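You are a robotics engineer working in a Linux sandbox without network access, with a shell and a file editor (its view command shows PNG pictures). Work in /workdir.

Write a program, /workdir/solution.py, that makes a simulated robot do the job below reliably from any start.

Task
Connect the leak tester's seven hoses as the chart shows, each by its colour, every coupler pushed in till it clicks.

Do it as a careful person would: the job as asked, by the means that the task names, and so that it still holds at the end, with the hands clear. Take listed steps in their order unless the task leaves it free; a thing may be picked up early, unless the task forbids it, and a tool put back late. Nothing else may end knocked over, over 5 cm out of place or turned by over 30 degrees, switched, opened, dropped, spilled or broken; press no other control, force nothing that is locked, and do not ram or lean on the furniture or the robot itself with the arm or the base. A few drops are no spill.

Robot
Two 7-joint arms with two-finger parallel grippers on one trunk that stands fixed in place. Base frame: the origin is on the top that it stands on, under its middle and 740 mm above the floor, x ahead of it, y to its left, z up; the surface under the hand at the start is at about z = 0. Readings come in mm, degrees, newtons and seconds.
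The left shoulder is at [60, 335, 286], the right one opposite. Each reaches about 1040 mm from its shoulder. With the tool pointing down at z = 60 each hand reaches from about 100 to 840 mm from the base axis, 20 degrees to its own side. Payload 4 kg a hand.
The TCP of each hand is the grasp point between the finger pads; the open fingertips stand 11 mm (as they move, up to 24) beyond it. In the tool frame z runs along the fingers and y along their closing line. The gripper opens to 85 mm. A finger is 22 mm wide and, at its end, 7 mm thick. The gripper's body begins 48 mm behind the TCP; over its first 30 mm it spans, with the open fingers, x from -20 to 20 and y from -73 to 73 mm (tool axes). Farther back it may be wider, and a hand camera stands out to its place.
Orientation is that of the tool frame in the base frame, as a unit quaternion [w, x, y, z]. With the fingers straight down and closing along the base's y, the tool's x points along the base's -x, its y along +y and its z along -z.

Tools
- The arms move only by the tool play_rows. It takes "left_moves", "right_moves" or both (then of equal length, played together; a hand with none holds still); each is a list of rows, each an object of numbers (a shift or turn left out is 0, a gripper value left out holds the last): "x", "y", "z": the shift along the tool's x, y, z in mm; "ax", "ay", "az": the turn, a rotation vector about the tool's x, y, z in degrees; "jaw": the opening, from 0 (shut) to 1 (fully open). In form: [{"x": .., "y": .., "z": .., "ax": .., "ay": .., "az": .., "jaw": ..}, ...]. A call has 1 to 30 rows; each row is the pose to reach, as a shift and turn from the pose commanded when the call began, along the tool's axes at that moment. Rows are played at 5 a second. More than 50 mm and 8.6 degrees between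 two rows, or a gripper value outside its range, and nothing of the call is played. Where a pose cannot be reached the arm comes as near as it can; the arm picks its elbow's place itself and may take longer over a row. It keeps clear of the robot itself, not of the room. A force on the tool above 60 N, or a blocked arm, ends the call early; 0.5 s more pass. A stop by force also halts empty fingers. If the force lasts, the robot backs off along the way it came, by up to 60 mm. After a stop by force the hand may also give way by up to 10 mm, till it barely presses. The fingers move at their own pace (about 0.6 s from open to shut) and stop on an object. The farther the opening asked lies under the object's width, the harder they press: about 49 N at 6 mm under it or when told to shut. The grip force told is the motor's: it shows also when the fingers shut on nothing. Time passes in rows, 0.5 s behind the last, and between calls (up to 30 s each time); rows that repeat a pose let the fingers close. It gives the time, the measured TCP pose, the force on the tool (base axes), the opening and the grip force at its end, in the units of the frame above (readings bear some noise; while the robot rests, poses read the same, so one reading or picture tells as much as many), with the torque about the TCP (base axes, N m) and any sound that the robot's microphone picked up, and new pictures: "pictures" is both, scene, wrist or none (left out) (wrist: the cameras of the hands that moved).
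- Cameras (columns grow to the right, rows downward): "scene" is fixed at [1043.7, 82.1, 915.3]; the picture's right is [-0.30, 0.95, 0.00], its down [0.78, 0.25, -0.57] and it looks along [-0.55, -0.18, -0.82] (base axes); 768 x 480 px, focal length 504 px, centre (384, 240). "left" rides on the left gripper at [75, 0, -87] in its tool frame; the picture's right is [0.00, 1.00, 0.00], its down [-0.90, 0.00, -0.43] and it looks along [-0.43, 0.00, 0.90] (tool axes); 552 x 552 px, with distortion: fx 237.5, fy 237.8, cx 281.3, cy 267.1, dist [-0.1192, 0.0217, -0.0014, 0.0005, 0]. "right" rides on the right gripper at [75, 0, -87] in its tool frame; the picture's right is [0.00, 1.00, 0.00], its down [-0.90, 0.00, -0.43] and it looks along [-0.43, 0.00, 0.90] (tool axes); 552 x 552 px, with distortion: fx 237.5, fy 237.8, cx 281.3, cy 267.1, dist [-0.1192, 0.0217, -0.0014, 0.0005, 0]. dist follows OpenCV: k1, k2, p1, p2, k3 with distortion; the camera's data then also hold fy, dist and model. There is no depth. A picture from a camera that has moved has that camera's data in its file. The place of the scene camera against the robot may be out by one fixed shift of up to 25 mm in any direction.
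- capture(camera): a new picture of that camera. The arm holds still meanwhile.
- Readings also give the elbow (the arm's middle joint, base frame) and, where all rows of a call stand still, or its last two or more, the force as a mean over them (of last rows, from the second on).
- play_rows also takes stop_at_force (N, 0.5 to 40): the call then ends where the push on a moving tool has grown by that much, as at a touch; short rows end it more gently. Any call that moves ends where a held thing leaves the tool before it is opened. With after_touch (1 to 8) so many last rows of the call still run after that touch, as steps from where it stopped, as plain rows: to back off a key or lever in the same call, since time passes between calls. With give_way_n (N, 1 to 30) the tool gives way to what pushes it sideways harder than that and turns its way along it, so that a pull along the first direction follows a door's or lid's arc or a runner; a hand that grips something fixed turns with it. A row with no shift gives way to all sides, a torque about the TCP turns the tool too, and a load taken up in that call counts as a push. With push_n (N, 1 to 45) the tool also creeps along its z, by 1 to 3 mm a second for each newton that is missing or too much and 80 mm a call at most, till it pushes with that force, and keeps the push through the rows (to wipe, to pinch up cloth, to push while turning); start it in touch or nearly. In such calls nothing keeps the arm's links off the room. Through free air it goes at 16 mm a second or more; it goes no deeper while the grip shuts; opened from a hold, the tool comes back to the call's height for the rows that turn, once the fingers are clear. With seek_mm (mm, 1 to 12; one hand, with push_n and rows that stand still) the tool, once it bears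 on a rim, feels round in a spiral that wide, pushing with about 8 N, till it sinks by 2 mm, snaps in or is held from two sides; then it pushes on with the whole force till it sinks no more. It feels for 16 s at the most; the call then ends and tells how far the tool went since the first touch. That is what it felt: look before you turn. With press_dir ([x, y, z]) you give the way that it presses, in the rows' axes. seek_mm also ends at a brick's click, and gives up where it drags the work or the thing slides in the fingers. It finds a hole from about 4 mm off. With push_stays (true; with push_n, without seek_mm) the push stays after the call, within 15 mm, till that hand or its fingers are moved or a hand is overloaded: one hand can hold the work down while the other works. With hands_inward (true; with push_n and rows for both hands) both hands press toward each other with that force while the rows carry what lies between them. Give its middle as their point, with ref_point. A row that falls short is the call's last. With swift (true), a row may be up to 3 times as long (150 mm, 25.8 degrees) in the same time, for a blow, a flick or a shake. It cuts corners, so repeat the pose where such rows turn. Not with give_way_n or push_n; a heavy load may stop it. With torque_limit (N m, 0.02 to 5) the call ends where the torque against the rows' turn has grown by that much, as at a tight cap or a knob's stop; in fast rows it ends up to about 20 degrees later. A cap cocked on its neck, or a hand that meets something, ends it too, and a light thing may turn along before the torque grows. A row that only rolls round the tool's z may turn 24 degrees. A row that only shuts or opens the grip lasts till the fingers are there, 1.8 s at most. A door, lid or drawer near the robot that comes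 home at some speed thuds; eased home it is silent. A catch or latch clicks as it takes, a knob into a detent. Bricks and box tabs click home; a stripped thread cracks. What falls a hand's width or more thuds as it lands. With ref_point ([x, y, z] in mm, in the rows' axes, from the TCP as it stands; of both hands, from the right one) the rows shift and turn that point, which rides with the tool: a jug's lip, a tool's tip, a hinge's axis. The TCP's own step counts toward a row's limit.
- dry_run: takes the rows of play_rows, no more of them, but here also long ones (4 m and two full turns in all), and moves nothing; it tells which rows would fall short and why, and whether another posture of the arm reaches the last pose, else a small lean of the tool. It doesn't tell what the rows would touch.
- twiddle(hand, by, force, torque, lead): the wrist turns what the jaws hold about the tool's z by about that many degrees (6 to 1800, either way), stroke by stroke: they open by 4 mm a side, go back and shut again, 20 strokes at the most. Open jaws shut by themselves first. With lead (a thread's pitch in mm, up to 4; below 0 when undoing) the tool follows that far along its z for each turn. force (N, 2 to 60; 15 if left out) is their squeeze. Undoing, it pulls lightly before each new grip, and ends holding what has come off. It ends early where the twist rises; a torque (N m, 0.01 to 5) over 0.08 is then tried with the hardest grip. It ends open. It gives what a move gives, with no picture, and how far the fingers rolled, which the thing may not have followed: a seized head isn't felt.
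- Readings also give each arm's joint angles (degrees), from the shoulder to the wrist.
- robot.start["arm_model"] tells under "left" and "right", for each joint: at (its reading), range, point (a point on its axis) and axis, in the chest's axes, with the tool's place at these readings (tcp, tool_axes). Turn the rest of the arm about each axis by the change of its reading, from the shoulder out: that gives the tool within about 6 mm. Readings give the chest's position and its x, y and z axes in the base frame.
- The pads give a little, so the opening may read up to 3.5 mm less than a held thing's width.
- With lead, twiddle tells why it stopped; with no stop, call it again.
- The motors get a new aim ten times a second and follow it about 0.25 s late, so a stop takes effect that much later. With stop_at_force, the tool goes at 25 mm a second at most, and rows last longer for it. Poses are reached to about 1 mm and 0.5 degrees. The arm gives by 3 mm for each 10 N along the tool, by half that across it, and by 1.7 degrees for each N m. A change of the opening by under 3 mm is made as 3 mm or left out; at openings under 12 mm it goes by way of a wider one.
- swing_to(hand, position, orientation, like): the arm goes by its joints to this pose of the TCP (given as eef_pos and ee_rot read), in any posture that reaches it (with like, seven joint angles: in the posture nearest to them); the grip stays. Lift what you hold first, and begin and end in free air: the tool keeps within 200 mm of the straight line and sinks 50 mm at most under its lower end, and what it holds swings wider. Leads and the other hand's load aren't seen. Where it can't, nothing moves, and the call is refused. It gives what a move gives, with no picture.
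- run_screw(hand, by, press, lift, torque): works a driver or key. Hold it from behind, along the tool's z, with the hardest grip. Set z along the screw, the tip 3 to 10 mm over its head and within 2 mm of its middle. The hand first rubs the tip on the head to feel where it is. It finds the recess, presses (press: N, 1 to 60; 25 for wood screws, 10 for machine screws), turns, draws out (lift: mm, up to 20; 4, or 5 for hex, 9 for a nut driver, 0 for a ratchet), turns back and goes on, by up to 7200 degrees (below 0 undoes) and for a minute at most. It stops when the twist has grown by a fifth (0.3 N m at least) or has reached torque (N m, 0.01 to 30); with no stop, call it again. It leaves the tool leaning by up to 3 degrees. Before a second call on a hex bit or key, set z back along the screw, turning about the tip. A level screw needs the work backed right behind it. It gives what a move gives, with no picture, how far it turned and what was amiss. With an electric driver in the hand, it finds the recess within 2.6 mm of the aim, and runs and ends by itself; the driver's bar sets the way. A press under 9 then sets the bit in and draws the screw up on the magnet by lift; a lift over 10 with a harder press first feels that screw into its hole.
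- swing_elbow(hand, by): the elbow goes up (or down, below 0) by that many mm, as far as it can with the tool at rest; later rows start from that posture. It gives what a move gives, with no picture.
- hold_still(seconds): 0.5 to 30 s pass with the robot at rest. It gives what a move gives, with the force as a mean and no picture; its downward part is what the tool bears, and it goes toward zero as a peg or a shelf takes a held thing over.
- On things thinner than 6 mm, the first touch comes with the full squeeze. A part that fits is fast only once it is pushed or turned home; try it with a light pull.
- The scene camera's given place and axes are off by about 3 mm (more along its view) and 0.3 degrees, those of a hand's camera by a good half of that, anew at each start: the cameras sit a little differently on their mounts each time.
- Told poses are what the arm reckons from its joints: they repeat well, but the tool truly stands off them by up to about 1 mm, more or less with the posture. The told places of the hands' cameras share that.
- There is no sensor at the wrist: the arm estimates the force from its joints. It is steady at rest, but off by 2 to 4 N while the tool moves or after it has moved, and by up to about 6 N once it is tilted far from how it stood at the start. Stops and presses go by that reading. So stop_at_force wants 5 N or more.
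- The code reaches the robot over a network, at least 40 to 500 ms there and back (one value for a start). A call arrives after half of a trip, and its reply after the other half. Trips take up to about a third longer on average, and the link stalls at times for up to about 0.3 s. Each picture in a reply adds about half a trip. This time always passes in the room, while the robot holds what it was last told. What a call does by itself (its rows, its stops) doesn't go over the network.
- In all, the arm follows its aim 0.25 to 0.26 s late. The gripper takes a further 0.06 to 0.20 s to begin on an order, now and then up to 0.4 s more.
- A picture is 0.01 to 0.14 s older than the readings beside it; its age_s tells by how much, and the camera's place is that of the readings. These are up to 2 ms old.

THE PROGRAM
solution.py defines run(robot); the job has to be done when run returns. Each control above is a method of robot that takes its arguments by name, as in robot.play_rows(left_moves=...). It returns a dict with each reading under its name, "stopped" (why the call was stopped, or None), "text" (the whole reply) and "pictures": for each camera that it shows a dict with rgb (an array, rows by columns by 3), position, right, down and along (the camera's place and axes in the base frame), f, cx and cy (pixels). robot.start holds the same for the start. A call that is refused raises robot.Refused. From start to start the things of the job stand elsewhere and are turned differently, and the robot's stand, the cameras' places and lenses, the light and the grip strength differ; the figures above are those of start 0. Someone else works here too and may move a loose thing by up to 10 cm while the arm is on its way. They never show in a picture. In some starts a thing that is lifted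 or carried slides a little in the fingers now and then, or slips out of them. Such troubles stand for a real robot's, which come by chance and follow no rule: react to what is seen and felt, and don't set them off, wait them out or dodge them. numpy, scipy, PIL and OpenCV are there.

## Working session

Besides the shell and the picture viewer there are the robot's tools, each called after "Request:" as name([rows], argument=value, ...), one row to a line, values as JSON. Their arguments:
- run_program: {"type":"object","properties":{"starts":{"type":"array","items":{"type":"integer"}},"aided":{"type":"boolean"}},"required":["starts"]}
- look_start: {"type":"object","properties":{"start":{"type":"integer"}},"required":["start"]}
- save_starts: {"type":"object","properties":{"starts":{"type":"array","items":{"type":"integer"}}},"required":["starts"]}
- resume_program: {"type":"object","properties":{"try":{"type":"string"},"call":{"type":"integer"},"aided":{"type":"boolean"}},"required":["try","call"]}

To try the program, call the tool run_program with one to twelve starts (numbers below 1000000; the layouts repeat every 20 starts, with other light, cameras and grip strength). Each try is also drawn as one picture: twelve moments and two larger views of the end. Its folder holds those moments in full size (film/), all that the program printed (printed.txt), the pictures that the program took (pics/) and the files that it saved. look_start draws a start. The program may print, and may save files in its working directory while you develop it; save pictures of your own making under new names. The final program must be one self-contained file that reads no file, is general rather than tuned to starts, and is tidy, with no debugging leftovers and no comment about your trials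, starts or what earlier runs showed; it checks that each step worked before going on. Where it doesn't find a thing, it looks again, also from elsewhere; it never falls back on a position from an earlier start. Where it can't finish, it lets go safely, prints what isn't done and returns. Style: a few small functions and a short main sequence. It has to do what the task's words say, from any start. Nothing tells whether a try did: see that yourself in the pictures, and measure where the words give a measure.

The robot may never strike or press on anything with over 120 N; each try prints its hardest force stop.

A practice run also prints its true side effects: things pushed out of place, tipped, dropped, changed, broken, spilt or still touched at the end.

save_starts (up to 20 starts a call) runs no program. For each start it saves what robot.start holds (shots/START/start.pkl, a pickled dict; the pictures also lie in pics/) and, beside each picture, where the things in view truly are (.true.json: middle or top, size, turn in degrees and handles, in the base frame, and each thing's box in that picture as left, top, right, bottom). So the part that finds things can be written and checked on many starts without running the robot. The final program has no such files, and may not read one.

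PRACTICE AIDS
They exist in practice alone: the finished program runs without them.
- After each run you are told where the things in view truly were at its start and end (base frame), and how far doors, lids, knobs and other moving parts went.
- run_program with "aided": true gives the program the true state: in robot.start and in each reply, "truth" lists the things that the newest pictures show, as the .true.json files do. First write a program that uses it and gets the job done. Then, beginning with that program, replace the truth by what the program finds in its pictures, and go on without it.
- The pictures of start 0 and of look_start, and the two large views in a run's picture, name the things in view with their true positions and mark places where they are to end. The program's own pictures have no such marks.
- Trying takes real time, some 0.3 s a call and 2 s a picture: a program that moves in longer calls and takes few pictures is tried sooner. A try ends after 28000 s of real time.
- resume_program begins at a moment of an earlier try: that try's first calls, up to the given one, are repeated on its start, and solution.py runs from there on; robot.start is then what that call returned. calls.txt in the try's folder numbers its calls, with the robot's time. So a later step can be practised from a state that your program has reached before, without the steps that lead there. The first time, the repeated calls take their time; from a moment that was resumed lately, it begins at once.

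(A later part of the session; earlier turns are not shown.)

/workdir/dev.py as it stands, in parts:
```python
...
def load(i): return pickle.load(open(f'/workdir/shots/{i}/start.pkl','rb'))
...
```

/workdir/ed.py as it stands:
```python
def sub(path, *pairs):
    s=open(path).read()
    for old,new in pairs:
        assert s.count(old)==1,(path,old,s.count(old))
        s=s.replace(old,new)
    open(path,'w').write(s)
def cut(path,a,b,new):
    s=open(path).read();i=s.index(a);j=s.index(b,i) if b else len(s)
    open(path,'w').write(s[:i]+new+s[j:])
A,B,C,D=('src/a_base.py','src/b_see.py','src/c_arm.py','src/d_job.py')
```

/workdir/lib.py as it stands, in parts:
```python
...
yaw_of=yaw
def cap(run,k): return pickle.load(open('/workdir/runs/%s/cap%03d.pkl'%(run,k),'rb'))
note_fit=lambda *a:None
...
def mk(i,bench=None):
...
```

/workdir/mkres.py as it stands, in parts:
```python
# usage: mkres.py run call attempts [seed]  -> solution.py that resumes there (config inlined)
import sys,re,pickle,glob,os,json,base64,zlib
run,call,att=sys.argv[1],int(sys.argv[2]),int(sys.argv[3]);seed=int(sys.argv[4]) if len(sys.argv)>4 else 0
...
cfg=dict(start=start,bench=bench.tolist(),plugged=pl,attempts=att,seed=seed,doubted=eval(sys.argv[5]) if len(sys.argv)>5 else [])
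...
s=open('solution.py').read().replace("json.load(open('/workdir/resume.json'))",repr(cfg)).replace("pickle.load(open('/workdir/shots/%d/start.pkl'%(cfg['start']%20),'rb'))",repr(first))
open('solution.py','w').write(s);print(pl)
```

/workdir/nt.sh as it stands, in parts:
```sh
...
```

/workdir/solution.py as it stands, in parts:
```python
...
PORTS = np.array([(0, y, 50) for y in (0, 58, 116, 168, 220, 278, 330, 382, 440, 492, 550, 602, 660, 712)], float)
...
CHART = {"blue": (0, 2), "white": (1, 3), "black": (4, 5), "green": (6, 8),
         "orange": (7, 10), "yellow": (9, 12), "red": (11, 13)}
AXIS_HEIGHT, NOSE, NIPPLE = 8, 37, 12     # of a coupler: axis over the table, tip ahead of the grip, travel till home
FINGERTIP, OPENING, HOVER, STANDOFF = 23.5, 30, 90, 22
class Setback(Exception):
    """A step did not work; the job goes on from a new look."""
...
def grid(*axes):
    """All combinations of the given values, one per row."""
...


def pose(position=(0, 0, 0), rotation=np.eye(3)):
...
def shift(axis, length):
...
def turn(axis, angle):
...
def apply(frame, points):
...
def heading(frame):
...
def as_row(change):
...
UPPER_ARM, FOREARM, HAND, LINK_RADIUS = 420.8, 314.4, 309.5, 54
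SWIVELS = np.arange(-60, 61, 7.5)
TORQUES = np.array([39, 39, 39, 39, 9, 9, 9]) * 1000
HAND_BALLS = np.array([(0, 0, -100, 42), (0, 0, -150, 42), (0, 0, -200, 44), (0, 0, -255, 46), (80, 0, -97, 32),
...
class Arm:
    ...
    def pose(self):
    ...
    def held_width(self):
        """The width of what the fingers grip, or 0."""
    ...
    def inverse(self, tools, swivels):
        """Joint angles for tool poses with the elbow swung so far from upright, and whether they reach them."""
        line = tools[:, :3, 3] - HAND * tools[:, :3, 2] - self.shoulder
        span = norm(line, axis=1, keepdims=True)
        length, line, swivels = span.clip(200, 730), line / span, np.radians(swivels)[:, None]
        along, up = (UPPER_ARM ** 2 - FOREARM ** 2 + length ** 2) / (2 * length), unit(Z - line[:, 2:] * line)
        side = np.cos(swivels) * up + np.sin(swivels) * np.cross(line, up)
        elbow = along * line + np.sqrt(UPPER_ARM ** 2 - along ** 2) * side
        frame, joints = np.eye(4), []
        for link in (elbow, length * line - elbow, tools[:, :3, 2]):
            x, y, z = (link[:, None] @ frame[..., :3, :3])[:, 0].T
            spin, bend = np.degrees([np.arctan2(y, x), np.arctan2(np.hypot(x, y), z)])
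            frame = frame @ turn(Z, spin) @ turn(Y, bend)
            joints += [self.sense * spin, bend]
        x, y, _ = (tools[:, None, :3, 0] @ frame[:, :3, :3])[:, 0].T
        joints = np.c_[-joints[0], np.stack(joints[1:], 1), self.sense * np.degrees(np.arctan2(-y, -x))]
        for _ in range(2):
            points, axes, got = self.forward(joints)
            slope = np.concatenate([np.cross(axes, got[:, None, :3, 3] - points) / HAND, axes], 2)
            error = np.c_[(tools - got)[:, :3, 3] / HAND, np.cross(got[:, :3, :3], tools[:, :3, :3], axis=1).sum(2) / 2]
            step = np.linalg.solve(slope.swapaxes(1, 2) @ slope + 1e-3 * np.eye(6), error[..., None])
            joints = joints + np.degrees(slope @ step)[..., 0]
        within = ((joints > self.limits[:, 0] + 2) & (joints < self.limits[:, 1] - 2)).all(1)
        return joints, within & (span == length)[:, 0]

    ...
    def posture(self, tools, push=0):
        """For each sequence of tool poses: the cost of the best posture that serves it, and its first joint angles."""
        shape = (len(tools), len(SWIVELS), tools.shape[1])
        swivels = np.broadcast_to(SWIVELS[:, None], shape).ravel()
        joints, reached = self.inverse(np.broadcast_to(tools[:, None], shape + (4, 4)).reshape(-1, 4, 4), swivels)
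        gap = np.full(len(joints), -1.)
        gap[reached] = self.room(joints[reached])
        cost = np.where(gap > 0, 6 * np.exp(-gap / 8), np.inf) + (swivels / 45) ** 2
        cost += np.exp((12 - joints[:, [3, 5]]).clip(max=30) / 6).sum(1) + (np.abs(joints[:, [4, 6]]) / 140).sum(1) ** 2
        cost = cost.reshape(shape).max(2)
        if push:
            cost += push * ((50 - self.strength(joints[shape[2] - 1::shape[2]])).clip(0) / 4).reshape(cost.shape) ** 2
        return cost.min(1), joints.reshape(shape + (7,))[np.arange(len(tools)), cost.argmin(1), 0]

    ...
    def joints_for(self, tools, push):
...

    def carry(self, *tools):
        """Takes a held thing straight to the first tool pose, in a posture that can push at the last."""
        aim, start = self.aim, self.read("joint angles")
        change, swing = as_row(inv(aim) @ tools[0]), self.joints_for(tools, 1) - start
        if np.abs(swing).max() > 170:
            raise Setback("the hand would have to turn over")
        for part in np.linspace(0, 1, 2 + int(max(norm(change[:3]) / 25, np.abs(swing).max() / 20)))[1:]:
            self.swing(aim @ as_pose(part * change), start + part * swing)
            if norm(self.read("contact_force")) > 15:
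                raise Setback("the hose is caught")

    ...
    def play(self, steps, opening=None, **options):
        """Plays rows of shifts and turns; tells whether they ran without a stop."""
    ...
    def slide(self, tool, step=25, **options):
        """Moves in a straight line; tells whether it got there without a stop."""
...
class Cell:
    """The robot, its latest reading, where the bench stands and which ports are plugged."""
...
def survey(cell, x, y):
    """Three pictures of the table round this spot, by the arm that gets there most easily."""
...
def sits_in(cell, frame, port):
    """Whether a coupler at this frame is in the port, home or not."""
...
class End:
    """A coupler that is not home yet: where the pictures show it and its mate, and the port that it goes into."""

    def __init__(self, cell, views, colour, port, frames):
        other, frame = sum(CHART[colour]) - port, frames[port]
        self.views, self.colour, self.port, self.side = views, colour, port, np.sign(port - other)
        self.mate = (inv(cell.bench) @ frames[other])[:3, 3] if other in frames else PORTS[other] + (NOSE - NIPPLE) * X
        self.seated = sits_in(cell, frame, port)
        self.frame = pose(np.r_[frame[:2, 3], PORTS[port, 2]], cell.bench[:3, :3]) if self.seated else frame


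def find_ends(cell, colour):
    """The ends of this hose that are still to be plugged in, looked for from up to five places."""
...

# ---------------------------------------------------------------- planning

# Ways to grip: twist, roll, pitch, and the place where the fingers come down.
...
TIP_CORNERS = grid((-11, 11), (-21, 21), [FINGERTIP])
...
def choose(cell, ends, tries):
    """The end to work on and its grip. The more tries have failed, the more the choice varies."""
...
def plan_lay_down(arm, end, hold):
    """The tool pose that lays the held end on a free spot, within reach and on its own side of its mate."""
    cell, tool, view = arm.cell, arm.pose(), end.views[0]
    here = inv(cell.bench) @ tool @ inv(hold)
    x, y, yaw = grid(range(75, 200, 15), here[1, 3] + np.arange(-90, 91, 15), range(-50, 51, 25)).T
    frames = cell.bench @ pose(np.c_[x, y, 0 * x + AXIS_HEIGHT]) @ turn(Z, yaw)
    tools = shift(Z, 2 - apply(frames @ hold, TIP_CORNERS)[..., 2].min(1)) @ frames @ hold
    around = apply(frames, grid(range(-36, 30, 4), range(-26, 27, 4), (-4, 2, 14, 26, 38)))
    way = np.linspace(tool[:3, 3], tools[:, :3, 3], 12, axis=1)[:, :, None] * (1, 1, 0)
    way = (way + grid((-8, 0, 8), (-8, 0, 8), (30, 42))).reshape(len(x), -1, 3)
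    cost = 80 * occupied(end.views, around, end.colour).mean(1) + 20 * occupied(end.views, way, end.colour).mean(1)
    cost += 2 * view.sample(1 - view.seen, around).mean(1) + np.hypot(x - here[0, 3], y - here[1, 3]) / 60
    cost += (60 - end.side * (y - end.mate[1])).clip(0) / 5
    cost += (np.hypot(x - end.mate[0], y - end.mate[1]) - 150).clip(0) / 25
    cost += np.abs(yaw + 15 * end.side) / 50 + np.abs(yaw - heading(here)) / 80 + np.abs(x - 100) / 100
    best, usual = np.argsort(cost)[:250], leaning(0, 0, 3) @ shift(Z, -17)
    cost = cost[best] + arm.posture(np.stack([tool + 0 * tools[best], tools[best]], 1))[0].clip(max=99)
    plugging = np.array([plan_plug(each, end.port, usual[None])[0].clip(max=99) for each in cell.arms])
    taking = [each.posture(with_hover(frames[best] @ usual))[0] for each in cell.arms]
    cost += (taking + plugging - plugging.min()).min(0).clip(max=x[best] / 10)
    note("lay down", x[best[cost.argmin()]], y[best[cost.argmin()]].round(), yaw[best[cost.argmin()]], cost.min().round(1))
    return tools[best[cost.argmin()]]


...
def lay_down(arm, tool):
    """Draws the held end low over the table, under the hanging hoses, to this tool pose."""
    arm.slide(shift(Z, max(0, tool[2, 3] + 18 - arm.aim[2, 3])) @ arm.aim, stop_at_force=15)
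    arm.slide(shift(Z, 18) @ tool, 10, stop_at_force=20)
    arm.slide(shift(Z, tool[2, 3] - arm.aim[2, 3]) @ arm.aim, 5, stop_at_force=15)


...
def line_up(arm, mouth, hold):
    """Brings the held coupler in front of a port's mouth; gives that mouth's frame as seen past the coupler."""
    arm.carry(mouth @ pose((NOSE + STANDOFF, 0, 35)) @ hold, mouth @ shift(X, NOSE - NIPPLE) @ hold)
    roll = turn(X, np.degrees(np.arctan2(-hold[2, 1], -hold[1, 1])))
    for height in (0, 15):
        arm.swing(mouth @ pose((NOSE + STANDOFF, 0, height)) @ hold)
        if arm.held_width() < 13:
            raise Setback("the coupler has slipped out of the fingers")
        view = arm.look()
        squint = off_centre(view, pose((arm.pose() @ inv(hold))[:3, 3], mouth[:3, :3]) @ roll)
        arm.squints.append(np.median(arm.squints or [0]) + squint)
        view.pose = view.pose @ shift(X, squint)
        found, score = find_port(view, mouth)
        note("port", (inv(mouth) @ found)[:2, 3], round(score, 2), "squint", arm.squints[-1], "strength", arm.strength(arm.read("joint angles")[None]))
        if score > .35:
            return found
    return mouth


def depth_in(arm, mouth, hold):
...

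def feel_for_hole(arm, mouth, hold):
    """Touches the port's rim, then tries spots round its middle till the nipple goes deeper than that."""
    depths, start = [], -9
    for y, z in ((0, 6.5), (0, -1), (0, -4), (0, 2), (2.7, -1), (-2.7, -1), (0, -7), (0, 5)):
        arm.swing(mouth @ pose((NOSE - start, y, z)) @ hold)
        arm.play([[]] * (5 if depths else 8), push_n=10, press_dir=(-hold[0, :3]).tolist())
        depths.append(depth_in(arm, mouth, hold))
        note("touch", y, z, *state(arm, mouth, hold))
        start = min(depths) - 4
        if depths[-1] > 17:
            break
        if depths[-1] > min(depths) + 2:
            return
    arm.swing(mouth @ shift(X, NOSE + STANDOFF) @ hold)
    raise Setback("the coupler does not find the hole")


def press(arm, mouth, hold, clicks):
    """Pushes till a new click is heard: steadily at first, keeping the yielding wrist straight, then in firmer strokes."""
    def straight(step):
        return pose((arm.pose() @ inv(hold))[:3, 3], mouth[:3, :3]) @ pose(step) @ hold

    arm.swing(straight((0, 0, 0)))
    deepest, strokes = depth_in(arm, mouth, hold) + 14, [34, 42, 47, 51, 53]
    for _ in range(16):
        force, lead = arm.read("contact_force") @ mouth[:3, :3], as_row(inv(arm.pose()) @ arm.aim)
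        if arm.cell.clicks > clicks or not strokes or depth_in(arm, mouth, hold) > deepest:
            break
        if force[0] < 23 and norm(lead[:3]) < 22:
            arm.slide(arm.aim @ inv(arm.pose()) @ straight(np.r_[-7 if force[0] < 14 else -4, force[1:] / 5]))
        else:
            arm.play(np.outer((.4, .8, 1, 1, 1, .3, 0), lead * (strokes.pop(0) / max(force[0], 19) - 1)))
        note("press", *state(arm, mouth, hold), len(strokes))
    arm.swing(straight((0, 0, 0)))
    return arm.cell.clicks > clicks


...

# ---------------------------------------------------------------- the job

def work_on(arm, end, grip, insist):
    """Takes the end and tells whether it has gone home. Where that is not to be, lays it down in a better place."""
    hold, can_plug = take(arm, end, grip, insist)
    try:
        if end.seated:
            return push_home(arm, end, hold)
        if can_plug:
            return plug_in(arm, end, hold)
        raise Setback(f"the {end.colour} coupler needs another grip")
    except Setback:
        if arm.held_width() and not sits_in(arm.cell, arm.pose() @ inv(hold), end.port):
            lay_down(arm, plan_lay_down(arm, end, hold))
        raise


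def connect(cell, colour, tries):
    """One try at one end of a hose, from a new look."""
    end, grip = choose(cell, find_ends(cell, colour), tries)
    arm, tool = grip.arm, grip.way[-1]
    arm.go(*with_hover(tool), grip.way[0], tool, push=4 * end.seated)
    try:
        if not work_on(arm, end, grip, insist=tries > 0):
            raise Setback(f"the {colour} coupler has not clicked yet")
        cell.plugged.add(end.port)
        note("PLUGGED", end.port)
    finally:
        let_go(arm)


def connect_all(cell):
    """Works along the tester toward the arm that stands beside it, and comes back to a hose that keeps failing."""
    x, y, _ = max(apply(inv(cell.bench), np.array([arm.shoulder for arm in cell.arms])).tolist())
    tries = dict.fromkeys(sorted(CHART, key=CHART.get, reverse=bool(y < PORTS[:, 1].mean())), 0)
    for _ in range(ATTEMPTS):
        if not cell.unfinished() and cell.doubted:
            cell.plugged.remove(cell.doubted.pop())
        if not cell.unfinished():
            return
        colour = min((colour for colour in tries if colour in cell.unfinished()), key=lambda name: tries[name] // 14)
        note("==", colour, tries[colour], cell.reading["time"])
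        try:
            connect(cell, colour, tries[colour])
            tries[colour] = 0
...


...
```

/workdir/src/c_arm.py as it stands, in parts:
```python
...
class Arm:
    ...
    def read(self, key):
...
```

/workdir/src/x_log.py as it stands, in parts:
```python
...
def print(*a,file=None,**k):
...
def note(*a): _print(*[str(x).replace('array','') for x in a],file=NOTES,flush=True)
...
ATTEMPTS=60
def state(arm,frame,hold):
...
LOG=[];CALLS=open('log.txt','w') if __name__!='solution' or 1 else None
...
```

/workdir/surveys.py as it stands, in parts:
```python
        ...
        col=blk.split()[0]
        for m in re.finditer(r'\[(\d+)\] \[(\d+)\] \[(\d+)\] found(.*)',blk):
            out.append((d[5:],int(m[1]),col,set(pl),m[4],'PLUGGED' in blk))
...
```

View /workdir/v/a.png

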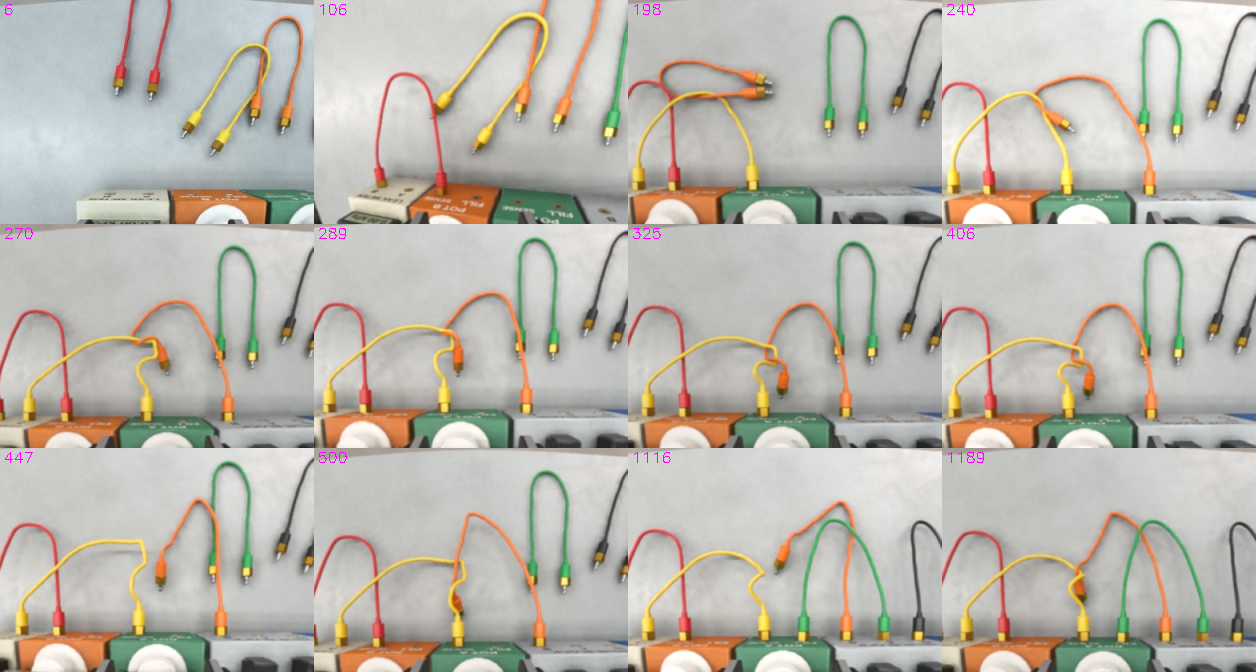

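```bash
cd /workdir && python - <<'E'
import glob,re
for d in sorted(glob.glob('runs/022_*')):
    for blk in open(d+'/notes.txt').read().split('== ')[1:]:
        if 'not clicked' in blk:
            print(d[-2:],blk.split('\n')[0],re.findall(r'plan (\d+) \d+ (\w)',blk),re.findall(r'shut .*?([\d.]+)\n',blk),re.findall(r'port (\[.*?\]) ([\d.]+) squint ([-\d.]+)',blk)[-1][0],re.findall(r'strength \[([\d. ]+)',blk))
            print('   T',' '.join('%s,%s:%s'%m for m in re.findall(r'touch (\S+) (\S+) depth (\S+)',blk)))
            print('   P',' '.join('%s/%s'%(m[0],m[1].split()[0]) for m in re.findall(r'press depth (\S+) .*?F \[(.*?)\]',blk)), re.findall(r'press depth \S+ (.*?\]) \[.*?F (\[.*?\])',blk)[-1])
E
```

```text
32 red 1 129.1 [('13', 'l')] ['15.2'] [ 0.2 -2.4] ['37.6']
   T 0,6.5:-0.0 0,-1:2.3
   P 3.5/13 6.2/20 6.4/24 7.4/21 7.5/27 7.7/26 8.3/26 10.7/23 10.8/24 ('[-0.2  1.8]', '[24  4 -3]')
33 green 1 641.9 [('8', 'r')] ['16.7'] [-3.4 -1.6] ['49.4']
   T 0,6.5:7.3 0,-1:5.5 0,-4:5.2 0,2:7.2 2.7,-1:5.6 -2.7,-1:5.3 0,-7:5.2 0,5:7.4
   P 7.4/7 7.5/14 7.7/17 7.8/21 8.2/25 8.7/26 9.1/27 9.4/26 17.3/17 17.3/21 17.3/24 17.8/25 ('[-1.9  6.4]', '[25 -2  0]')
34 blue 1 185.8 [('0', 'r')] ['15.1'] [ 4.9 -4.5] ['39.4']
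   T 0,6.5:3.1 0,-1:6.0
   P 6.2/10 8.2/17 8.8/23 9.5/23 9.5/27 10.0/26 11.0/26 11.1/26 11.3/24 ('[1. 2.]', '[24 -5 -2]')
35 yellow 1 227.7 [('9', 'r'), ('12', 'l')] ['15.6'] [-2.5 -6.5] ['38.8']
   T 0,6.5:-1.5 0,-1:-1.3 0,-4:-1.4 0,2:-1.3 2.7,-1:1.4
   P 3.2/10 5.0/18 5.6/23 6.4/21 6.4/26 6.5/25 6.7/26 6.9/24 7.1/25 ('[2.8 1.2]', '[25  4 -3]')
37 orange 9 1054.1 [('10', 'r')] ['16.1'] [ 0.4 -3.4] ['51.8']
   T 0,6.5:7.5 0,-1:5.9 0,-4:5.8 0,2:6.0 2.7,-1:6.0 -2.7,-1:6.1 0,-7:6.0 0,5:9.3
   P 9.2/9 9.2/15 9.2/18 9.2/21 9.2/25 9.2/25 9.3/26 9.8/25 10.7/25 12.4/24 ('[-3.5  6.1]', '[24 -2  1]')
37 blue 1 1939.3 [('0', 'r')] ['16.7'] [-0.4 -3.9] ['57.4']
   T 0,6.5:7.7 0,-1:6.7 0,-4:6.7 0,2:9.0
   P 9.5/20 10.5/26 13.9/16 14.0/28 13.9/26 15.1/25 16.0/22 16.1/32 20.7/19 ('[1.6 2.7]', '[19 -1  0]')
37 orange 18 2440.3 [('10', 'r')] ['15.2'] [ 1.4 -3.4] ['56.8']
   T 0,6.5:9.2 0,-1:9.3 0,-4:9.1 0,2:9.3 2.7,-1:7.7 -2.7,-1:8.1 0,-7:7.9 0,5:10.5
   P 10.4/8 10.4/14 10.4/17 10.4/21 10.4/25 10.5/25 11.6/24 12.6/23 13.4/21 14.6/21 ('[-3.3  7.8]', '[21 -3  2]')
40 yellow 3 378.4 [('12', 'r')] ['15.1'] [6.3 4.4] ['49.2']
   T 0,6.5:-1.1 0,-1:-0.9 0,-4:-1.2 0,2:0.6 2.7,-1:-1.6 -2.7,-1:1.1
   P 1.0/8 1.5/13 2.0/18 3.9/20 3.9/24 3.9/24 3.9/24 5.4/23 5.6/23 5.8/23 ('[-0.5 -0.2]', '[23  1 -1]')
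42 black 0 585.4 [('4', 'r'), ('5', 'r')] ['15.6'] [0.1 0.6] ['48.']
   T 0,6.5:0.6 0,-1:3.3
   P 4.2/13 5.8/22 5.9/29 6.0/28 7.1/28 8.1/26 9.1/24 11.3/20 ('[ 0.5 -0.9]', '[20 -1 -3]')
```

```bash
cd /workdir && sed -n 418,438p runs/022_start33/log.txt | cut -c1-118; echo; sed -n 243,267p runs/022_start37/log.txt | cut -c1-118; python - <<'E'
import glob,re,numpy as np
G=[];Bd=[]
for d in sorted(glob.glob('runs/022_*')+glob.glob('runs/020_*')+glob.glob('runs/018_*')):
    for blk in open(d+'/notes.txt').read().split('== ')[1:]:
        T=[float(x) for x in re.findall(r'touch \S+ \S+ depth (\S+)',blk)]
        P=[(float(a),int(b.split()[0]),int(c)) for a,b,c in re.findall(r'press depth (\S+) .*?F \[(.*?)\].* (\d)\n',blk)]
        if T and P:
            st=[p for p in P if p[2]==5][-1]
            (G if 'PLUGGED' in blk else Bd).append((st[0]-min(T),T[-1]-min(T),min(T),len(T)))
G=np.array(G);print(len(G));print(np.percentile(G,[0,1,3,10,50,90,97,100],axis=0).round(1));print(np.array(Bd).round(1).tolist())
E
```

```text
418 swing r 848.4 [ 73.  433.7 115.5] [ 31  47   1  73 -12  62 -80] [-2.3 -0.1 -1.6] 60.0  []
419 play_ r 849.8 [ 72.9 433.6 115.3] [ 31  47   1  73 -12  62 -80] [-2.3 -0.1 -1.7] 25.8  []
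420 swing r 850.9 [ 68.  434.9  87.5] [ 31  49   0  74 -12  58 -80] [0.6 0.9 0.8] 25.8  []
421 play_ r 854.4 [ 57.3 436.4  28. ] [ 32  54   0  76 -13  51 -79] [-1.2  1.1  3.5] 25.8  []
422 play_ r 855.8 [ 57.7 436.4  27.6] [ 32  54   0  76 -13  51 -79] [0.8 1.9 2.5] 4.2  []
423 play_ r 860.5 [ 57.4 436.4  45.2] [ 32  52   0  76 -13  53 -79] [-0.3  0.1 -1. ] 4.2  []
424 play_ r 866.0 [127.2 461.4  47.9] [  64   66   64   80  -61   62 -176] [ 0.2 -1.1 -1.1] 3.4 stopped in row 23 (rig
425 play_ r 867.8 [124.8 466.3  38.2] [  63   66   63   80  -62   60 -175] [-0.4 -0.4  0.4] 3.4  ['the right forearm l
426 play_ r 869.0 [124.4 466.6  38.4] [  63   66   63   80  -62   61 -175] [-1.   0.4  1. ] 29.6  ['the right forearm 
427 play_ r 872.6 [118.4 452.7  94.9] [  67   63   70   80  -60   68 -176] [-3.2  1.3 -2.4] 29.6  ['the right forearm 
428 play_ r 873.8 [113.4 455.4  93.9] [  67   63   70   80  -61   68 -176] [-8.   5.3 -5.2] 59.7  ['hardest press of b
429 play_ r 876.2 [105.9 455.5 119.5] [  68   63   76   78  -63   75 -175] [-0.5 -0.1  0.4] 60.4 stopped in row 2 (rig
430 play_ r 877.3 [107.1 454.7 120.1] [  68   64   78   79  -65   76 -175] [-0.8  1.3  1.3] 60.4 stopped in row 1 (rig
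431 play_ r 878.3 [106.7 454.6 119.9] [  69   64   78   79  -65   76 -175] [-1.   1.3  1.1] 60.4  ['the right forearm 
432 play_ r 879.3 [106.7 454.6 119.9] [  69   64   78   79  -65   76 -175] [-0.7  1.3  1. ] 60.4  ['the right forearm 
433 play_ r 883.0 [ 96.5 458.2 194.9] [  70   65   92   74  -70   90 -175] [-0.9 -1.1  0.1] 60.4 stopped in row 4 (rig
434 play_ r 885.0 [ 64.9 463.8 196.2] [  73   64   92   74  -69   89 -175] [-0.7  1.   0.2] 60.4  ['the right forearm 
435 play_ r 886.1 [ 65.1 463.7 196. ] [  73   65   92   74  -69   89 -175] [-0.8  0.8  0.1] 60.4  ['hardest press of b
436 play_ r 887.0 [ 65.1 463.7 196.1] [  73   64   92   74  -69   89 -175] [-0.8  0.9  0.2] 60.4  ['hardest press of b
437 play_ r 888.1 [ 65.2 463.1 199.6] [  73   64   92   73  -69   90 -175] [-0.9  0.8 -0.2] 60.4  ['hardest press of b
438 swing r 892.1 [ 89.7 370.4 168.8] [  63   46   59   83  -41   75 -121] [-1.1  0.6  0.4] 60.4  ['hardest press of b

243 swing r 535.6 [123.5 517.7 116. ] [ 30  64   2  34  -7  85 -20] [-0.9 -0.2  0.5] 59.5  []
244 captu r 535.6 [123.5 517.7 116. ] [ 30  64   2  34  -7  85 -20] [-0.9 -0.2  0.5] 59.5  
245 play_ r 537.8 [123.5 517.6 116.2] [ 30  64   2  34  -7  85 -20] [-0.8 -0.3  0.5] 29.4  []
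246 swing r 539.5 [138.5 538.8  88.2] [ 31  72  12  23 -17  90 -19] [-0.6  0.2  1. ] 29.4  []
247 play_ r 542.9 [131.9 537.2  26.4] [ 32  73  12  30 -17  81 -18] [-0.8 -0.4  1.7] 29.4  []
248 play_ r 544.9 [112.3 514.   27.8] [ 34  67  11  44 -16  73 -17] [-0.3  2.3  0.8] 29.4  []
249 captu r 544.9 [112.3 514.   27.8] [ 34  67  11  44 -16  73 -17] [-0.3  2.3  0.8] 29.4  
250 play_ r 546.8 [116.2 512.8  27.4] [ 34  68  11  44 -16  73 -14] [-1.1  1.3 -0.5] 29.4  []
251 play_ r 548.2 [112.9 513.1  28.6] [ 34  67  11  44 -16  74 -14] [-3.4 -0.3  1.4] 15.2  []
252 play_ r 550.4 [115.  517.7  33.9] [ 33  69  10  39 -16  77 -14] [-4.8 -1.1  1.3] 15.2 stopped in row 2 (right hand
253 play_ r 554.3 [110.3 516.   98.8] [ 33  65  10  35 -16  85 -16] [-10.8  -2.3  -8. ] 15.2  []
254 swing r 556.2 [ 97.5 523.4 100.7] [ 32  58   5  50 -16  70 -31] [-0.9 -4.  -3.2] 15.2  []
255 swing r 558.0 [ 81.4 525.8  95.4] [ 33  53   3  64 -17  54 -47] [  0.9 -10.8  -5.4] 15.5  []
256 swing r 560.1 [ 68.  527.6  86.5] [ 34  49   1  76 -15  38 -66] [  5.9 -19.9 -10.8] 15.5  []
257 play_ r 564.6 [ 65.2 529.6  88.3] [ 34  49   1  76 -15  37 -66] [  3.4 -17.8 -11.3] 15.2  []
258 play_ r 570.5 [ 98.9 453.4  52.2] [ 32  52   4  76 -13  50 -66] [-5.  17.4  3.5] 15.5  []
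259 play_ r 572.1 [ 99.  454.8  35.8] [ 32  53   4  76 -13  48 -65] [-5.2 18.   6.5] 15.5  []
260 play_ r 574.6 [ 96.  459.   39.8] [ 32  52   3  76 -13  47 -64] [0.4 1.1 0.5] 30.4  ["right hand out of reach, app
261 play_ r 577.1 [102.8 447.1  64.1] [ 30  49   2  80 -14  46 -62] [-2.2  5.7 -0.3] 30.7 stopped in row 2 (right hand
262 play_ r 579.4 [102.5 448.3  64.6] [ 30  49   2  80 -14  46 -62] [0.2 2.6 0.4] 60.5  []
263 play_ r 581.8 [106.7 484.5  65.4] [ 32  53   4  69 -14  53 -68] [ 1.3 -0.   1.2] 60.5  []
264 play_ r 584.8 [112.5 476.7 118.3] [ 31  48   5  68 -14  58 -68] [-0.6  1.9 -0.7] 60.5  []
265 play_ r 585.8 [112.4 476.7 118. ] [ 31  48   5  68 -14  58 -68] [-0.6  1.9 -0.7] 60.5  []
266 play_ r 589.9 [113.  477.7 199.4] [ 32  44   6  61 -13  69 -70] [-0.1  0.8 -0.6] 60.5  []
267 swing r 592.0 [ 60.4 425.2 191. ] [ 47  41  21  70 -14  71 -71] [-0.5 -0.6  1.3] 60.5  []
432
[[  5.7   2.1 -13.    2. ]
 [  6.    2.3  -9.7   2. ]
 [  6.3   2.4  -5.7   2. ]
 [  6.8   2.7  -3.1   2. ]
 [  7.8   3.4  -0.3   2. ]
 [ 11.9   5.4   2.4   2. ]
 [ 12.1   5.7   3.5   2. ]
 [ 14.3   6.   13.    6. ]]
[[5.0, 3.7, -2.2, 2.0], [5.2, 4.3, -13.2, 2.0], [3.5, 2.1, 1.7, 4.0], [3.0, 2.4, 4.2, 4.0], [7.4, 3.7, 0.4, 2.0], [4.7, 2.3, 2.8, 4.0], [5.7, 3.4, -1.2, 2.0], [4.1, 2.2, 1.4, 4.0], [6.4, 2.3, -0.0, 2.0], [3.0, 2.2, 5.2, 8.0], [5.7, 2.9, 3.1, 2.0], [7.1, 2.9, -1.5, 5.0], [3.4, 3.5, 5.8, 8.0], [3.8, 2.3, 6.7, 4.0], [2.7, 2.8, 7.7, 8.0], [5.5, 2.7, -1.6, 6.0], [5.3, 2.7, 0.6, 2.0]]
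```

```bash
cd /workdir && python - <<'E'
from ed import *
sub(C,("""        within = ((joints > self.limits[:, 0] + 2) & (joints < self.limits[:, 1] - 2)).all(1)
""","""        within = ((joints > self.limits[:, 0] + MARGINS) & (joints < self.limits[:, 1] - MARGINS)).all(1)
"""),
("SWIVELS = np.arange(-60, 61, 7.5)\n","SWIVELS, MARGINS = np.arange(-60, 61, 7.5), np.array([2, 2, 2, 2, 2, 2, 15])\n"),
("""        cost = cost.reshape(shape).max(2)
""","""        cost = cost.reshape(shape).max(2)
        cost[np.abs(np.diff(joints.reshape(shape + (7,)), axis=2)).max((2, 3), initial=0) > 170] = np.inf
"""),
("""    def carry(self, *tools):
        \"\"\"Takes a held thing straight to the first tool pose, in a posture that can push at the last.\"\"\"
        aim, start = self.aim, self.read("joint angles")
        change, swing = as_row(inv(aim) @ tools[0]), self.joints_for(tools, 1) - start
""","""    def carry(self, *tools, push=0):
        \"\"\"Takes a held thing straight to the first tool pose, in a posture that also serves the others.\"\"\"
        aim, start = self.aim, self.read("joint angles")
        change, swing = as_row(inv(aim) @ tools[0]), self.joints_for(tools, push) - start
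"""),
('if norm(self.read("contact_force")) > 15:','if norm(self.read("contact_force")) > 13:'))
sub(D,("mouth @ shift(X, NOSE - NIPPLE) @ hold)\n    roll","mouth @ shift(X, NOSE - NIPPLE) @ hold, push=1)\n    roll"),
("""    x, y, yaw = grid(range(75, 200, 15), here[1, 3] + np.arange(-90, 91, 15), range(-50, 51, 25)).T
""","""    x, y, yaw = grid(range(75, 200, 15), here[1, 3] + np.arange(-90, 91, 15), range(-50, 51, 25)).T
    yaw = yaw.clip(heading(here) - 90, heading(here) + 90)
"""),
("arm.slide(shift(Z, 18) @ tool, 10, stop_at_force=20)","arm.slide(shift(Z, 18) @ tool, 10, stop_at_force=14)"),
('''    """Touches the port's rim, then tries spots round its middle till the nipple goes deeper than that."""''',
 '''    """Touches the port's rim, then tries spots round its middle till the nipple goes deeper. Gives the rim's depth."""'''),
("""        if depths[-1] > min(depths) + 2:
            return
    arm.swing(mouth @ shift(X, NOSE + STANDOFF) @ hold)
    raise Setback("the coupler does not find the hole")
""","""        if depths[-1] > min(depths) + 2:
            return min(depths)
    raise Setback("the coupler does not find the hole")
"""),
("def press(arm, mouth, hold, clicks):","def press(arm, mouth, hold, clicks, rim=-np.inf):"),
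("""        else:
            arm.play(np.outer(""","""        elif depth_in(arm, mouth, hold) < rim + 4.4:
            raise Setback("the coupler bears on the rim")
        else:
            arm.play(np.outer("""),
("""    feel_for_hole(arm, mouth, hold)
    return press(arm, mouth, hold, clicks)
""","""    try:
        return press(arm, mouth, hold, clicks, feel_for_hole(arm, mouth, hold))
    except Setback:
        arm.swing(mouth @ shift(X, NOSE + STANDOFF) @ hold)
        raise
"""),
("""# ---------------------------------------------------------------- the job
""","""def unplug(arm, end, hold):
    \"\"\"Pulls the held coupler straight out of its port.\"\"\"
    cell, mouth = arm.cell, arm.cell.mouth(end.port)
    doubted, depth = set(cell.doubted), depth_in(arm, mouth, hold)
    arm.slide(pose(28 * mouth[:3, 0]) @ arm.aim, 4)
    note("unplug", *state(arm, mouth, hold))
    cell.doubted = doubted
    if depth_in(arm, mouth, hold) > depth - 20 or not arm.held_width():
        raise Setback(f"the {end.colour} coupler does not come out")


def plan_haul(arm, end, hold):
    \"\"\"Tool poses that draw the whole hose up out of the others, then lay it down beyond them.\"\"\"
    x, side, z, roll = grid((150, 180, 210), range(-150, 151, 50), (300, 340, 380), range(-60, 61, 15)).T
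    y, cell = PORTS[end.port, 1] + side, arm.cell
    top = cell.bench @ pose(np.c_[x, y, z]) @ turn(X, roll) @ hold
    low = cell.bench @ pose(np.c_[x + 20, y + 40 * end.side, 0 * z]) @ hold
    low = shift(Z, 20 - apply(low, TIP_CORNERS)[..., 2].min(1)) @ low
    cost = arm.posture(np.stack([arm.pose() + 0 * top, top, low], 1))[0] + (roll / 45) ** 2 + 2 * cell.random.random(len(x))
    cost += (380 - z) / 15 + (210 - x) / 30 + np.abs(side + 50 * end.side) / 60
    best = cost.argmin()
    note("haul", x[best], y[best], z[best], roll[best], cost[best])
    return top[best], low[best]


def haul_out(arm, end, hold):
    \"\"\"Unplugs the held end, draws the hose out of its tangle and lays it in the open.\"\"\"
    unplug(arm, end, hold)
    top, low = plan_haul(arm, end, hold)
    note_scene(arm)
    arm.carry(top, low)
    note_scene(arm)
    arm.carry(low)
    note_scene(arm)
    arm.slide(shift(Z, -18) @ low, 5, stop_at_force=15)


# ---------------------------------------------------------------- the job
"""),
("""    try:
        if end.seated:
            return push_home""","""    try:
        if end.home:
            return haul_out(arm, end, hold)
        if end.seated:
            return push_home"""),
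("def __init__(self, cell, views, colour, port, frames):","def __init__(self, cell, views, colour, port, frames, home=False):"),
("        self.seated = sits_in(cell, frame, port)\n","        self.seated, self.home = sits_in(cell, frame, port), home\n"),
("""# ---------------------------------------------------------------- planning
""","""def plugged_end(cell, colour):
    \"\"\"The end of this hose that is home, which from now on counts as not plugged.\"\"\"
    port, = cell.plugged.intersection(CHART[colour])
    cell.plugged.remove(port)
    views = survey(cell, 55, PORTS[list(CHART[colour]), 1].mean())
    return End(cell, views, colour, port, {port: cell.mouth(port) @ shift(X, NOSE - NIPPLE)}, home=True)


# ---------------------------------------------------------------- planning
"""),
("""    end, grip = choose(cell, find_ends(cell, colour), tries)
""","""    tangled = tries % 5 == 4 and cell.plugged.intersection(CHART[colour])
    end, grip = choose(cell, [plugged_end(cell, colour)] if tangled else find_ends(cell, colour), tries)
"""),
("    tries = dict.fromkeys(sorted(CHART, key=CHART.get, reverse=bool(y < PORTS[:, 1].mean())), 0)\n",
 "    tries = dict.fromkeys(sorted(CHART, key=CHART.get, reverse=bool(y < PORTS[:, 1].mean())), note_first())\n"))
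open('src/x_log.py','a').write('''
def note_scene(arm): pass
def note_first(): return 0
''')
open('src/x_resume.py','a').write('''
def note_first(): return FIRST
def note_scene(arm):
    p=arm.cell.call('capture',camera='scene')['pictures']['scene'];cv2.imwrite('scene%03d.png'%len(LOG),p['rgb'][...,::-1])
''')
sub('mkres.py',("open('solution.py','w').write(s)","s+='FIRST=%s\\n'%os.environ.get('FIRST',0)\nif os.environ.get('ONLY'): s=s.replace(\"    ATTEMPTS=cfg['attempts']\",\"    ATTEMPTS=cfg['attempts'];Cell.unfinished=lambda c:[k for k in %r if not c.plugged.issuperset(CHART[k])]\"%os.environ['ONLY'].split(','))\nopen('solution.py','w').write(s)"))
E
python - <<'E'
from lib import *
c=mk(13);print([a.limits.T for a in c.arms][0])
E
sed -n 379,383p runs/022_start33/log.txt | cut -c1-100; FIRST=4 ONLY=green python mkres.py 022_start33 380 5
```

```text
[[-175. -126. -175.    2. -175. -117. -175.]
 [ 175.  126.  175.  145.  175.  117.  175.]]
379 play_ r 745.5 [ 29.  420.2 115.5] [ 34  38   2  92 -22  42 -61] [ 1.1 -1.  -2.8] 59.7  []
380 play_ r 749.5 [ 27.5 422.3 199.9] [ 36  32   4  86 -19  53 -66] [-2.8  0.8 -0.8] 60.0  []
381 swing r 751.9 [ 57.9 325.7 189.3] [ 54  29  28  93 -15  61 -66] [-0.1  0.4  0.4] 60.0  []
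382 captu r 751.9 [ 57.9 325.7 189.3] [ 54  29  28  93 -15  61 -66] [-0.1  0.4  0.4] 60.0  
383 play_ r 754.2 [ -5.8 371.3 194.8] [ 74  37  34  84  -2  64 -90] [-1.2  0.8  1.1] 59.7  []
1130 solution.py
[11, 13, 12, 9, 10, 7, 6]
```

Request:
resume_program(try="022_start33", call=380)

```text
start 33: the program ran to its end; ended at 1082 s after 142 calls; force stops 0; side effects: none; picture: runs/023_start33/film.png
truly, at the start (base frame, mm): blue hose middle [308.0, -356.0, 3.0]; blue coupler middle [214.0, -315.0, 8.0], turned 51.0 degrees; blue coupler middle [247.0, -274.0, 8.0], turned 51.0 degrees; white hose middle [428.0, -310.0, 4.0]; white coupler middle [337.0, -262.0, 8.0], turned 48.0 degrees; white coupler middle [372.0, -224.0, 8.0], turned 48.0 degrees; black hose middle [416.0, -216.0, 3.0]; black coupler middle [335.0, -151.0, 8.0], turned 34.0 degrees; black coupler middle [378.0, -122.0, 8.0], turned 34.0 degrees; green hose middle [559.0, -117.0, 5.0]; green coupler middle [458.0, -90.0, 8.0], turned 62.0 degrees; green coupler middle [486.0, -48.0, 8.0], turned 62.0 degrees; orange hose middle [627.0, -118.0, 5.0]; orange coupler middle [570.0, -34.0, 8.0], turned 21.0 degrees; orange coupler middle [615.0, -17.0, 8.0], turned 22.0 degrees; yellow hose middle [680.0, 7.0, 4.0]
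truly, at the end (base frame, mm): blue hose middle [308.0, -356.0, 3.0]; blue coupler middle [214.0, -315.0, 8.0], turned 51.0 degrees; blue coupler middle [247.0, -274.0, 8.0], turned 51.0 degrees; white hose middle [428.0, -310.0, 4.0]; white coupler middle [337.0, -262.0, 8.0], turned 48.0 degrees; white coupler middle [372.0, -224.0, 8.0], turned 48.0 degrees; black hose middle [416.0, -215.0, 3.0]; black coupler middle [335.0, -151.0, 8.0], turned 34.0 degrees; black coupler middle [376.0, -122.0, 8.0], turned 35.0 degrees; green hose middle [632.0, -79.0, 19.0]; green coupler middle [545.0, -43.0, 16.0], turned 14.0 degrees; green coupler middle [670.0, -78.0, 8.0], turned -11.0 degrees; orange hose middle [567.0, 2.0, 52.0]; orange coupler middle [449.0, 11.0, 51.0], turned 44.0 degrees; orange coupler middle [567.0, 130.0, 50.0], turned 42.0 degrees; yellow hose middle [651.0, 87.0, 35.0]
not connected: ['green']
```

```bash
cd /workdir && cat > sc.py <<'E'
# sc.py run cols crop  -> scenes + middle survey pictures
import sys,glob,re,pickle,cv2,numpy as np
d='runs/'+sys.argv[1];items=[]
for f in glob.glob(d+'/scene*.png'): items.append((int(re.findall(r'(\d+)\.png',f)[0]),cv2.imread(f)[30:450,100:640]))
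for m in re.finditer(r'\[(\d+)\] \[(\d+)\] \[(\d+)\]',open(d+'/notes.txt').read()):
    items.append((int(m[2]),pickle.load(open(d+'/cap%03d.pkl'%int(m[2]),'rb'))['pic']['rgb'][0:330,60:484,::-1]))
ims=[]
for k,im in sorted(items,key=lambda i:i[0])[:16]:
    im=cv2.resize(im,(315,245),interpolation=cv2.INTER_AREA);cv2.putText(im,str(k),(3,14),0,.5,(255,0,255),1);ims.append(im)
while len(ims)%4: ims.append(ims[0]*0)
cv2.imwrite('v/a.png',np.vstack([np.hstack(ims[i:i+4]) for i in range(0,len(ims),4)]))
E
./nt.sh 023_start33 v | cut -c1-420; python sc.py 023_start33; sed -n 13,50p runs/023_start33/log.txt | cut -c1-100 | awk 'NR%2'
```

```text
== green 4|[2] [4] [6] plan 6 78 r [37.9 11.7] [0 8 10 0] c6.8|[8] hover [-1.7 -4.2] 3 0.7|shut [-0.6 -0.1 0.2] 15.6|unplug depth -13.7 [-4.4 -0.6] [0 0 3] F [-1 0 -1] heard: pop|haul 210 380 380 0 0.72|!! has not clicked yet
== green 5|[52,56] [230 334 8]y-4|[58,62] [230 334 8]y-5 [287 395 8]y-137|p 6 r [inf 3.3] [0 4 10 0] c0|p 8 r [inf 6.5] [0 0 35 0] c0|p 8 Sr [8. 1.8] [0 0 10 0] c0|[64] hover [-5.3 -2.8] 2 0.44|shut [0. -0.2 0.3] 15.2|lay down 195 401 -45.35 8.6|!! regrip
== green 6|[80,84] [223 400 8]y-86 [250 318 8]y58|p 6 r [inf 10.3] [0 -4 15 2] c2.5|p 8 r [inf 6.4] [0 0 5 1] c0|[86] hover [2. -3.] 1 0.78|slid [1.3 0.1 -2.6] [0.9 3.2 3.]|[91] hover [0. 0.] -29 0|shut [-1.3 -0.1 2.6] 4.2|lay down 165 408 25 14.6|!! regrip
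== green 7|[102,106] [240 457 8]y-58 [130 426 8]y-37|p 8 r [inf 8.2] [0 0 15 5] c0|p 6 r [19.3 5.9] [0 4 10 2] c0|[108] hover [-3.8 -2.3] -4 0.46|slid [-0. 0.4 -0.6] [-1.1 0.7 -1.3]|[114] hover [-0. -0.] -29 0|shut [0.2 -0.5 0.1] 0|!! EMPTY
== green 8|[121,125] [238 458 8]y-56 [110 460 8]y-55|p 8 r [inf 7.5] [0 4 10 3] c0|p 6 r [16.6 5.5] [0 -4 5 0] c0.1|p 6 Sr [5.4 3.3] [180 0 10 0] c0.1|[127] hover [2. 3.] -6 0.82|shut [-0.1 -0.1 -0.2] 15.2|lay down 150 385 -25 4.9|caught [-5.2 4.5 -4.2] [5.2 38.6 -10.4]|!! regrip|not connected: ['green']|
13 play_ r 771.8 [ 54.1 324.   62.7] [ 26  38  -2 106 -20  34 -53] [-1.1 -0.1 -1.2] 15.6  ['heard: p
16 swing r 776.2 [ 75.2 330.8 107.6] [ 25  34  -1 102 -18  42 -54] [-0.7  0.7 -1. ] 15.6  []
18 swing r 779.0 [ 96.  338.6 151.7] [ 22  32  -2  96 -15  50 -56] [-1.  -0.4 -2.7] 15.6  []
20 swing r 781.5 [117.9 345.5 195.3] [ 16  30  -8  89 -10  58 -60] [-1.8  0.4 -0.6] 15.6  []
22 swing r 783.9 [139.  353.  239.5] [ 15  29  -7  82 -10  66 -60] [-1.6 -0.6 -1.4] 15.2  []
24 swing r 786.3 [160.1 360.1 283.3] [ 12  30  -9  73  -8  75 -61] [-0.4 -0.2 -0.4] 15.2  []
26 swing r 788.7 [181.1 367.4 327.4] [ 12  31  -8  63  -8  84 -61] [-0.7  0.3 -0.4] 15.2  []
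28 swing r 791.2 [202.2 374.4 371.3] [ 12  34  -6  50 -10  94 -61] [-1.8 -0.3 -0.5] 15.2  []
31 swing r 794.4 [214.5 375.1 369.5] [ 12  35  -3  48 -11  95 -60] [-2.1 -0.7 -1.4] 15.2  []
33 swing r 796.8 [217.1 369.7 319.3] [ 10  34  -7  59  -9  85 -58] [-2.  -0.7 -1.1] 15.2  []
35 swing r 799.2 [220.3 364.1 270.1] [  9  34  -7  67  -9  77 -56] [-1.6  1.6 -1.3] 15.2  []
37 swing r 801.6 [223.7 357.9 220.7] [  7  36  -8  74  -8  69 -55] [-2.   0.3  0.3] 15.2  []
39 swing r 804.0 [226.1 352.6 171. ] [  6  38  -8  79  -9  61 -53] [ 0.1  0.4 -0.7] 15.2  []
41 swing r 806.4 [228.7 346.3 121.4] [  8  41  -4  84 -13  55 -48] [-0.9  1.1 -0.9] 15.2  []
43 swing r 808.6 [231.5 341.3  72.3] [  9  45  -1  87 -16  48 -43] [-1.   1.3 -2. ] 15.2  []
46 play_ r 811.8 [233.  337.5  30.1] [  9  49   0  89 -19  43 -40] [-1.1  0.8  0.5] 15.2  []
48 play_ r 816.6 [245.8 327.8  98.8] [  8  42   1  86 -17  52 -41] [-1.   0.   0.1] 29.6  []
50 play_ r 822.9 [245.4 327.9 200.7] [  9  35   2  79 -16  66 -45] [ 0.4  0.2 -1.3] 60.8  []
52 captu r 826.2 [ 59.7 320.8 190.2] [ 53  29  27  94 -15  61 -66] [-0.4 -0.3 -0.4] 60.8  
```

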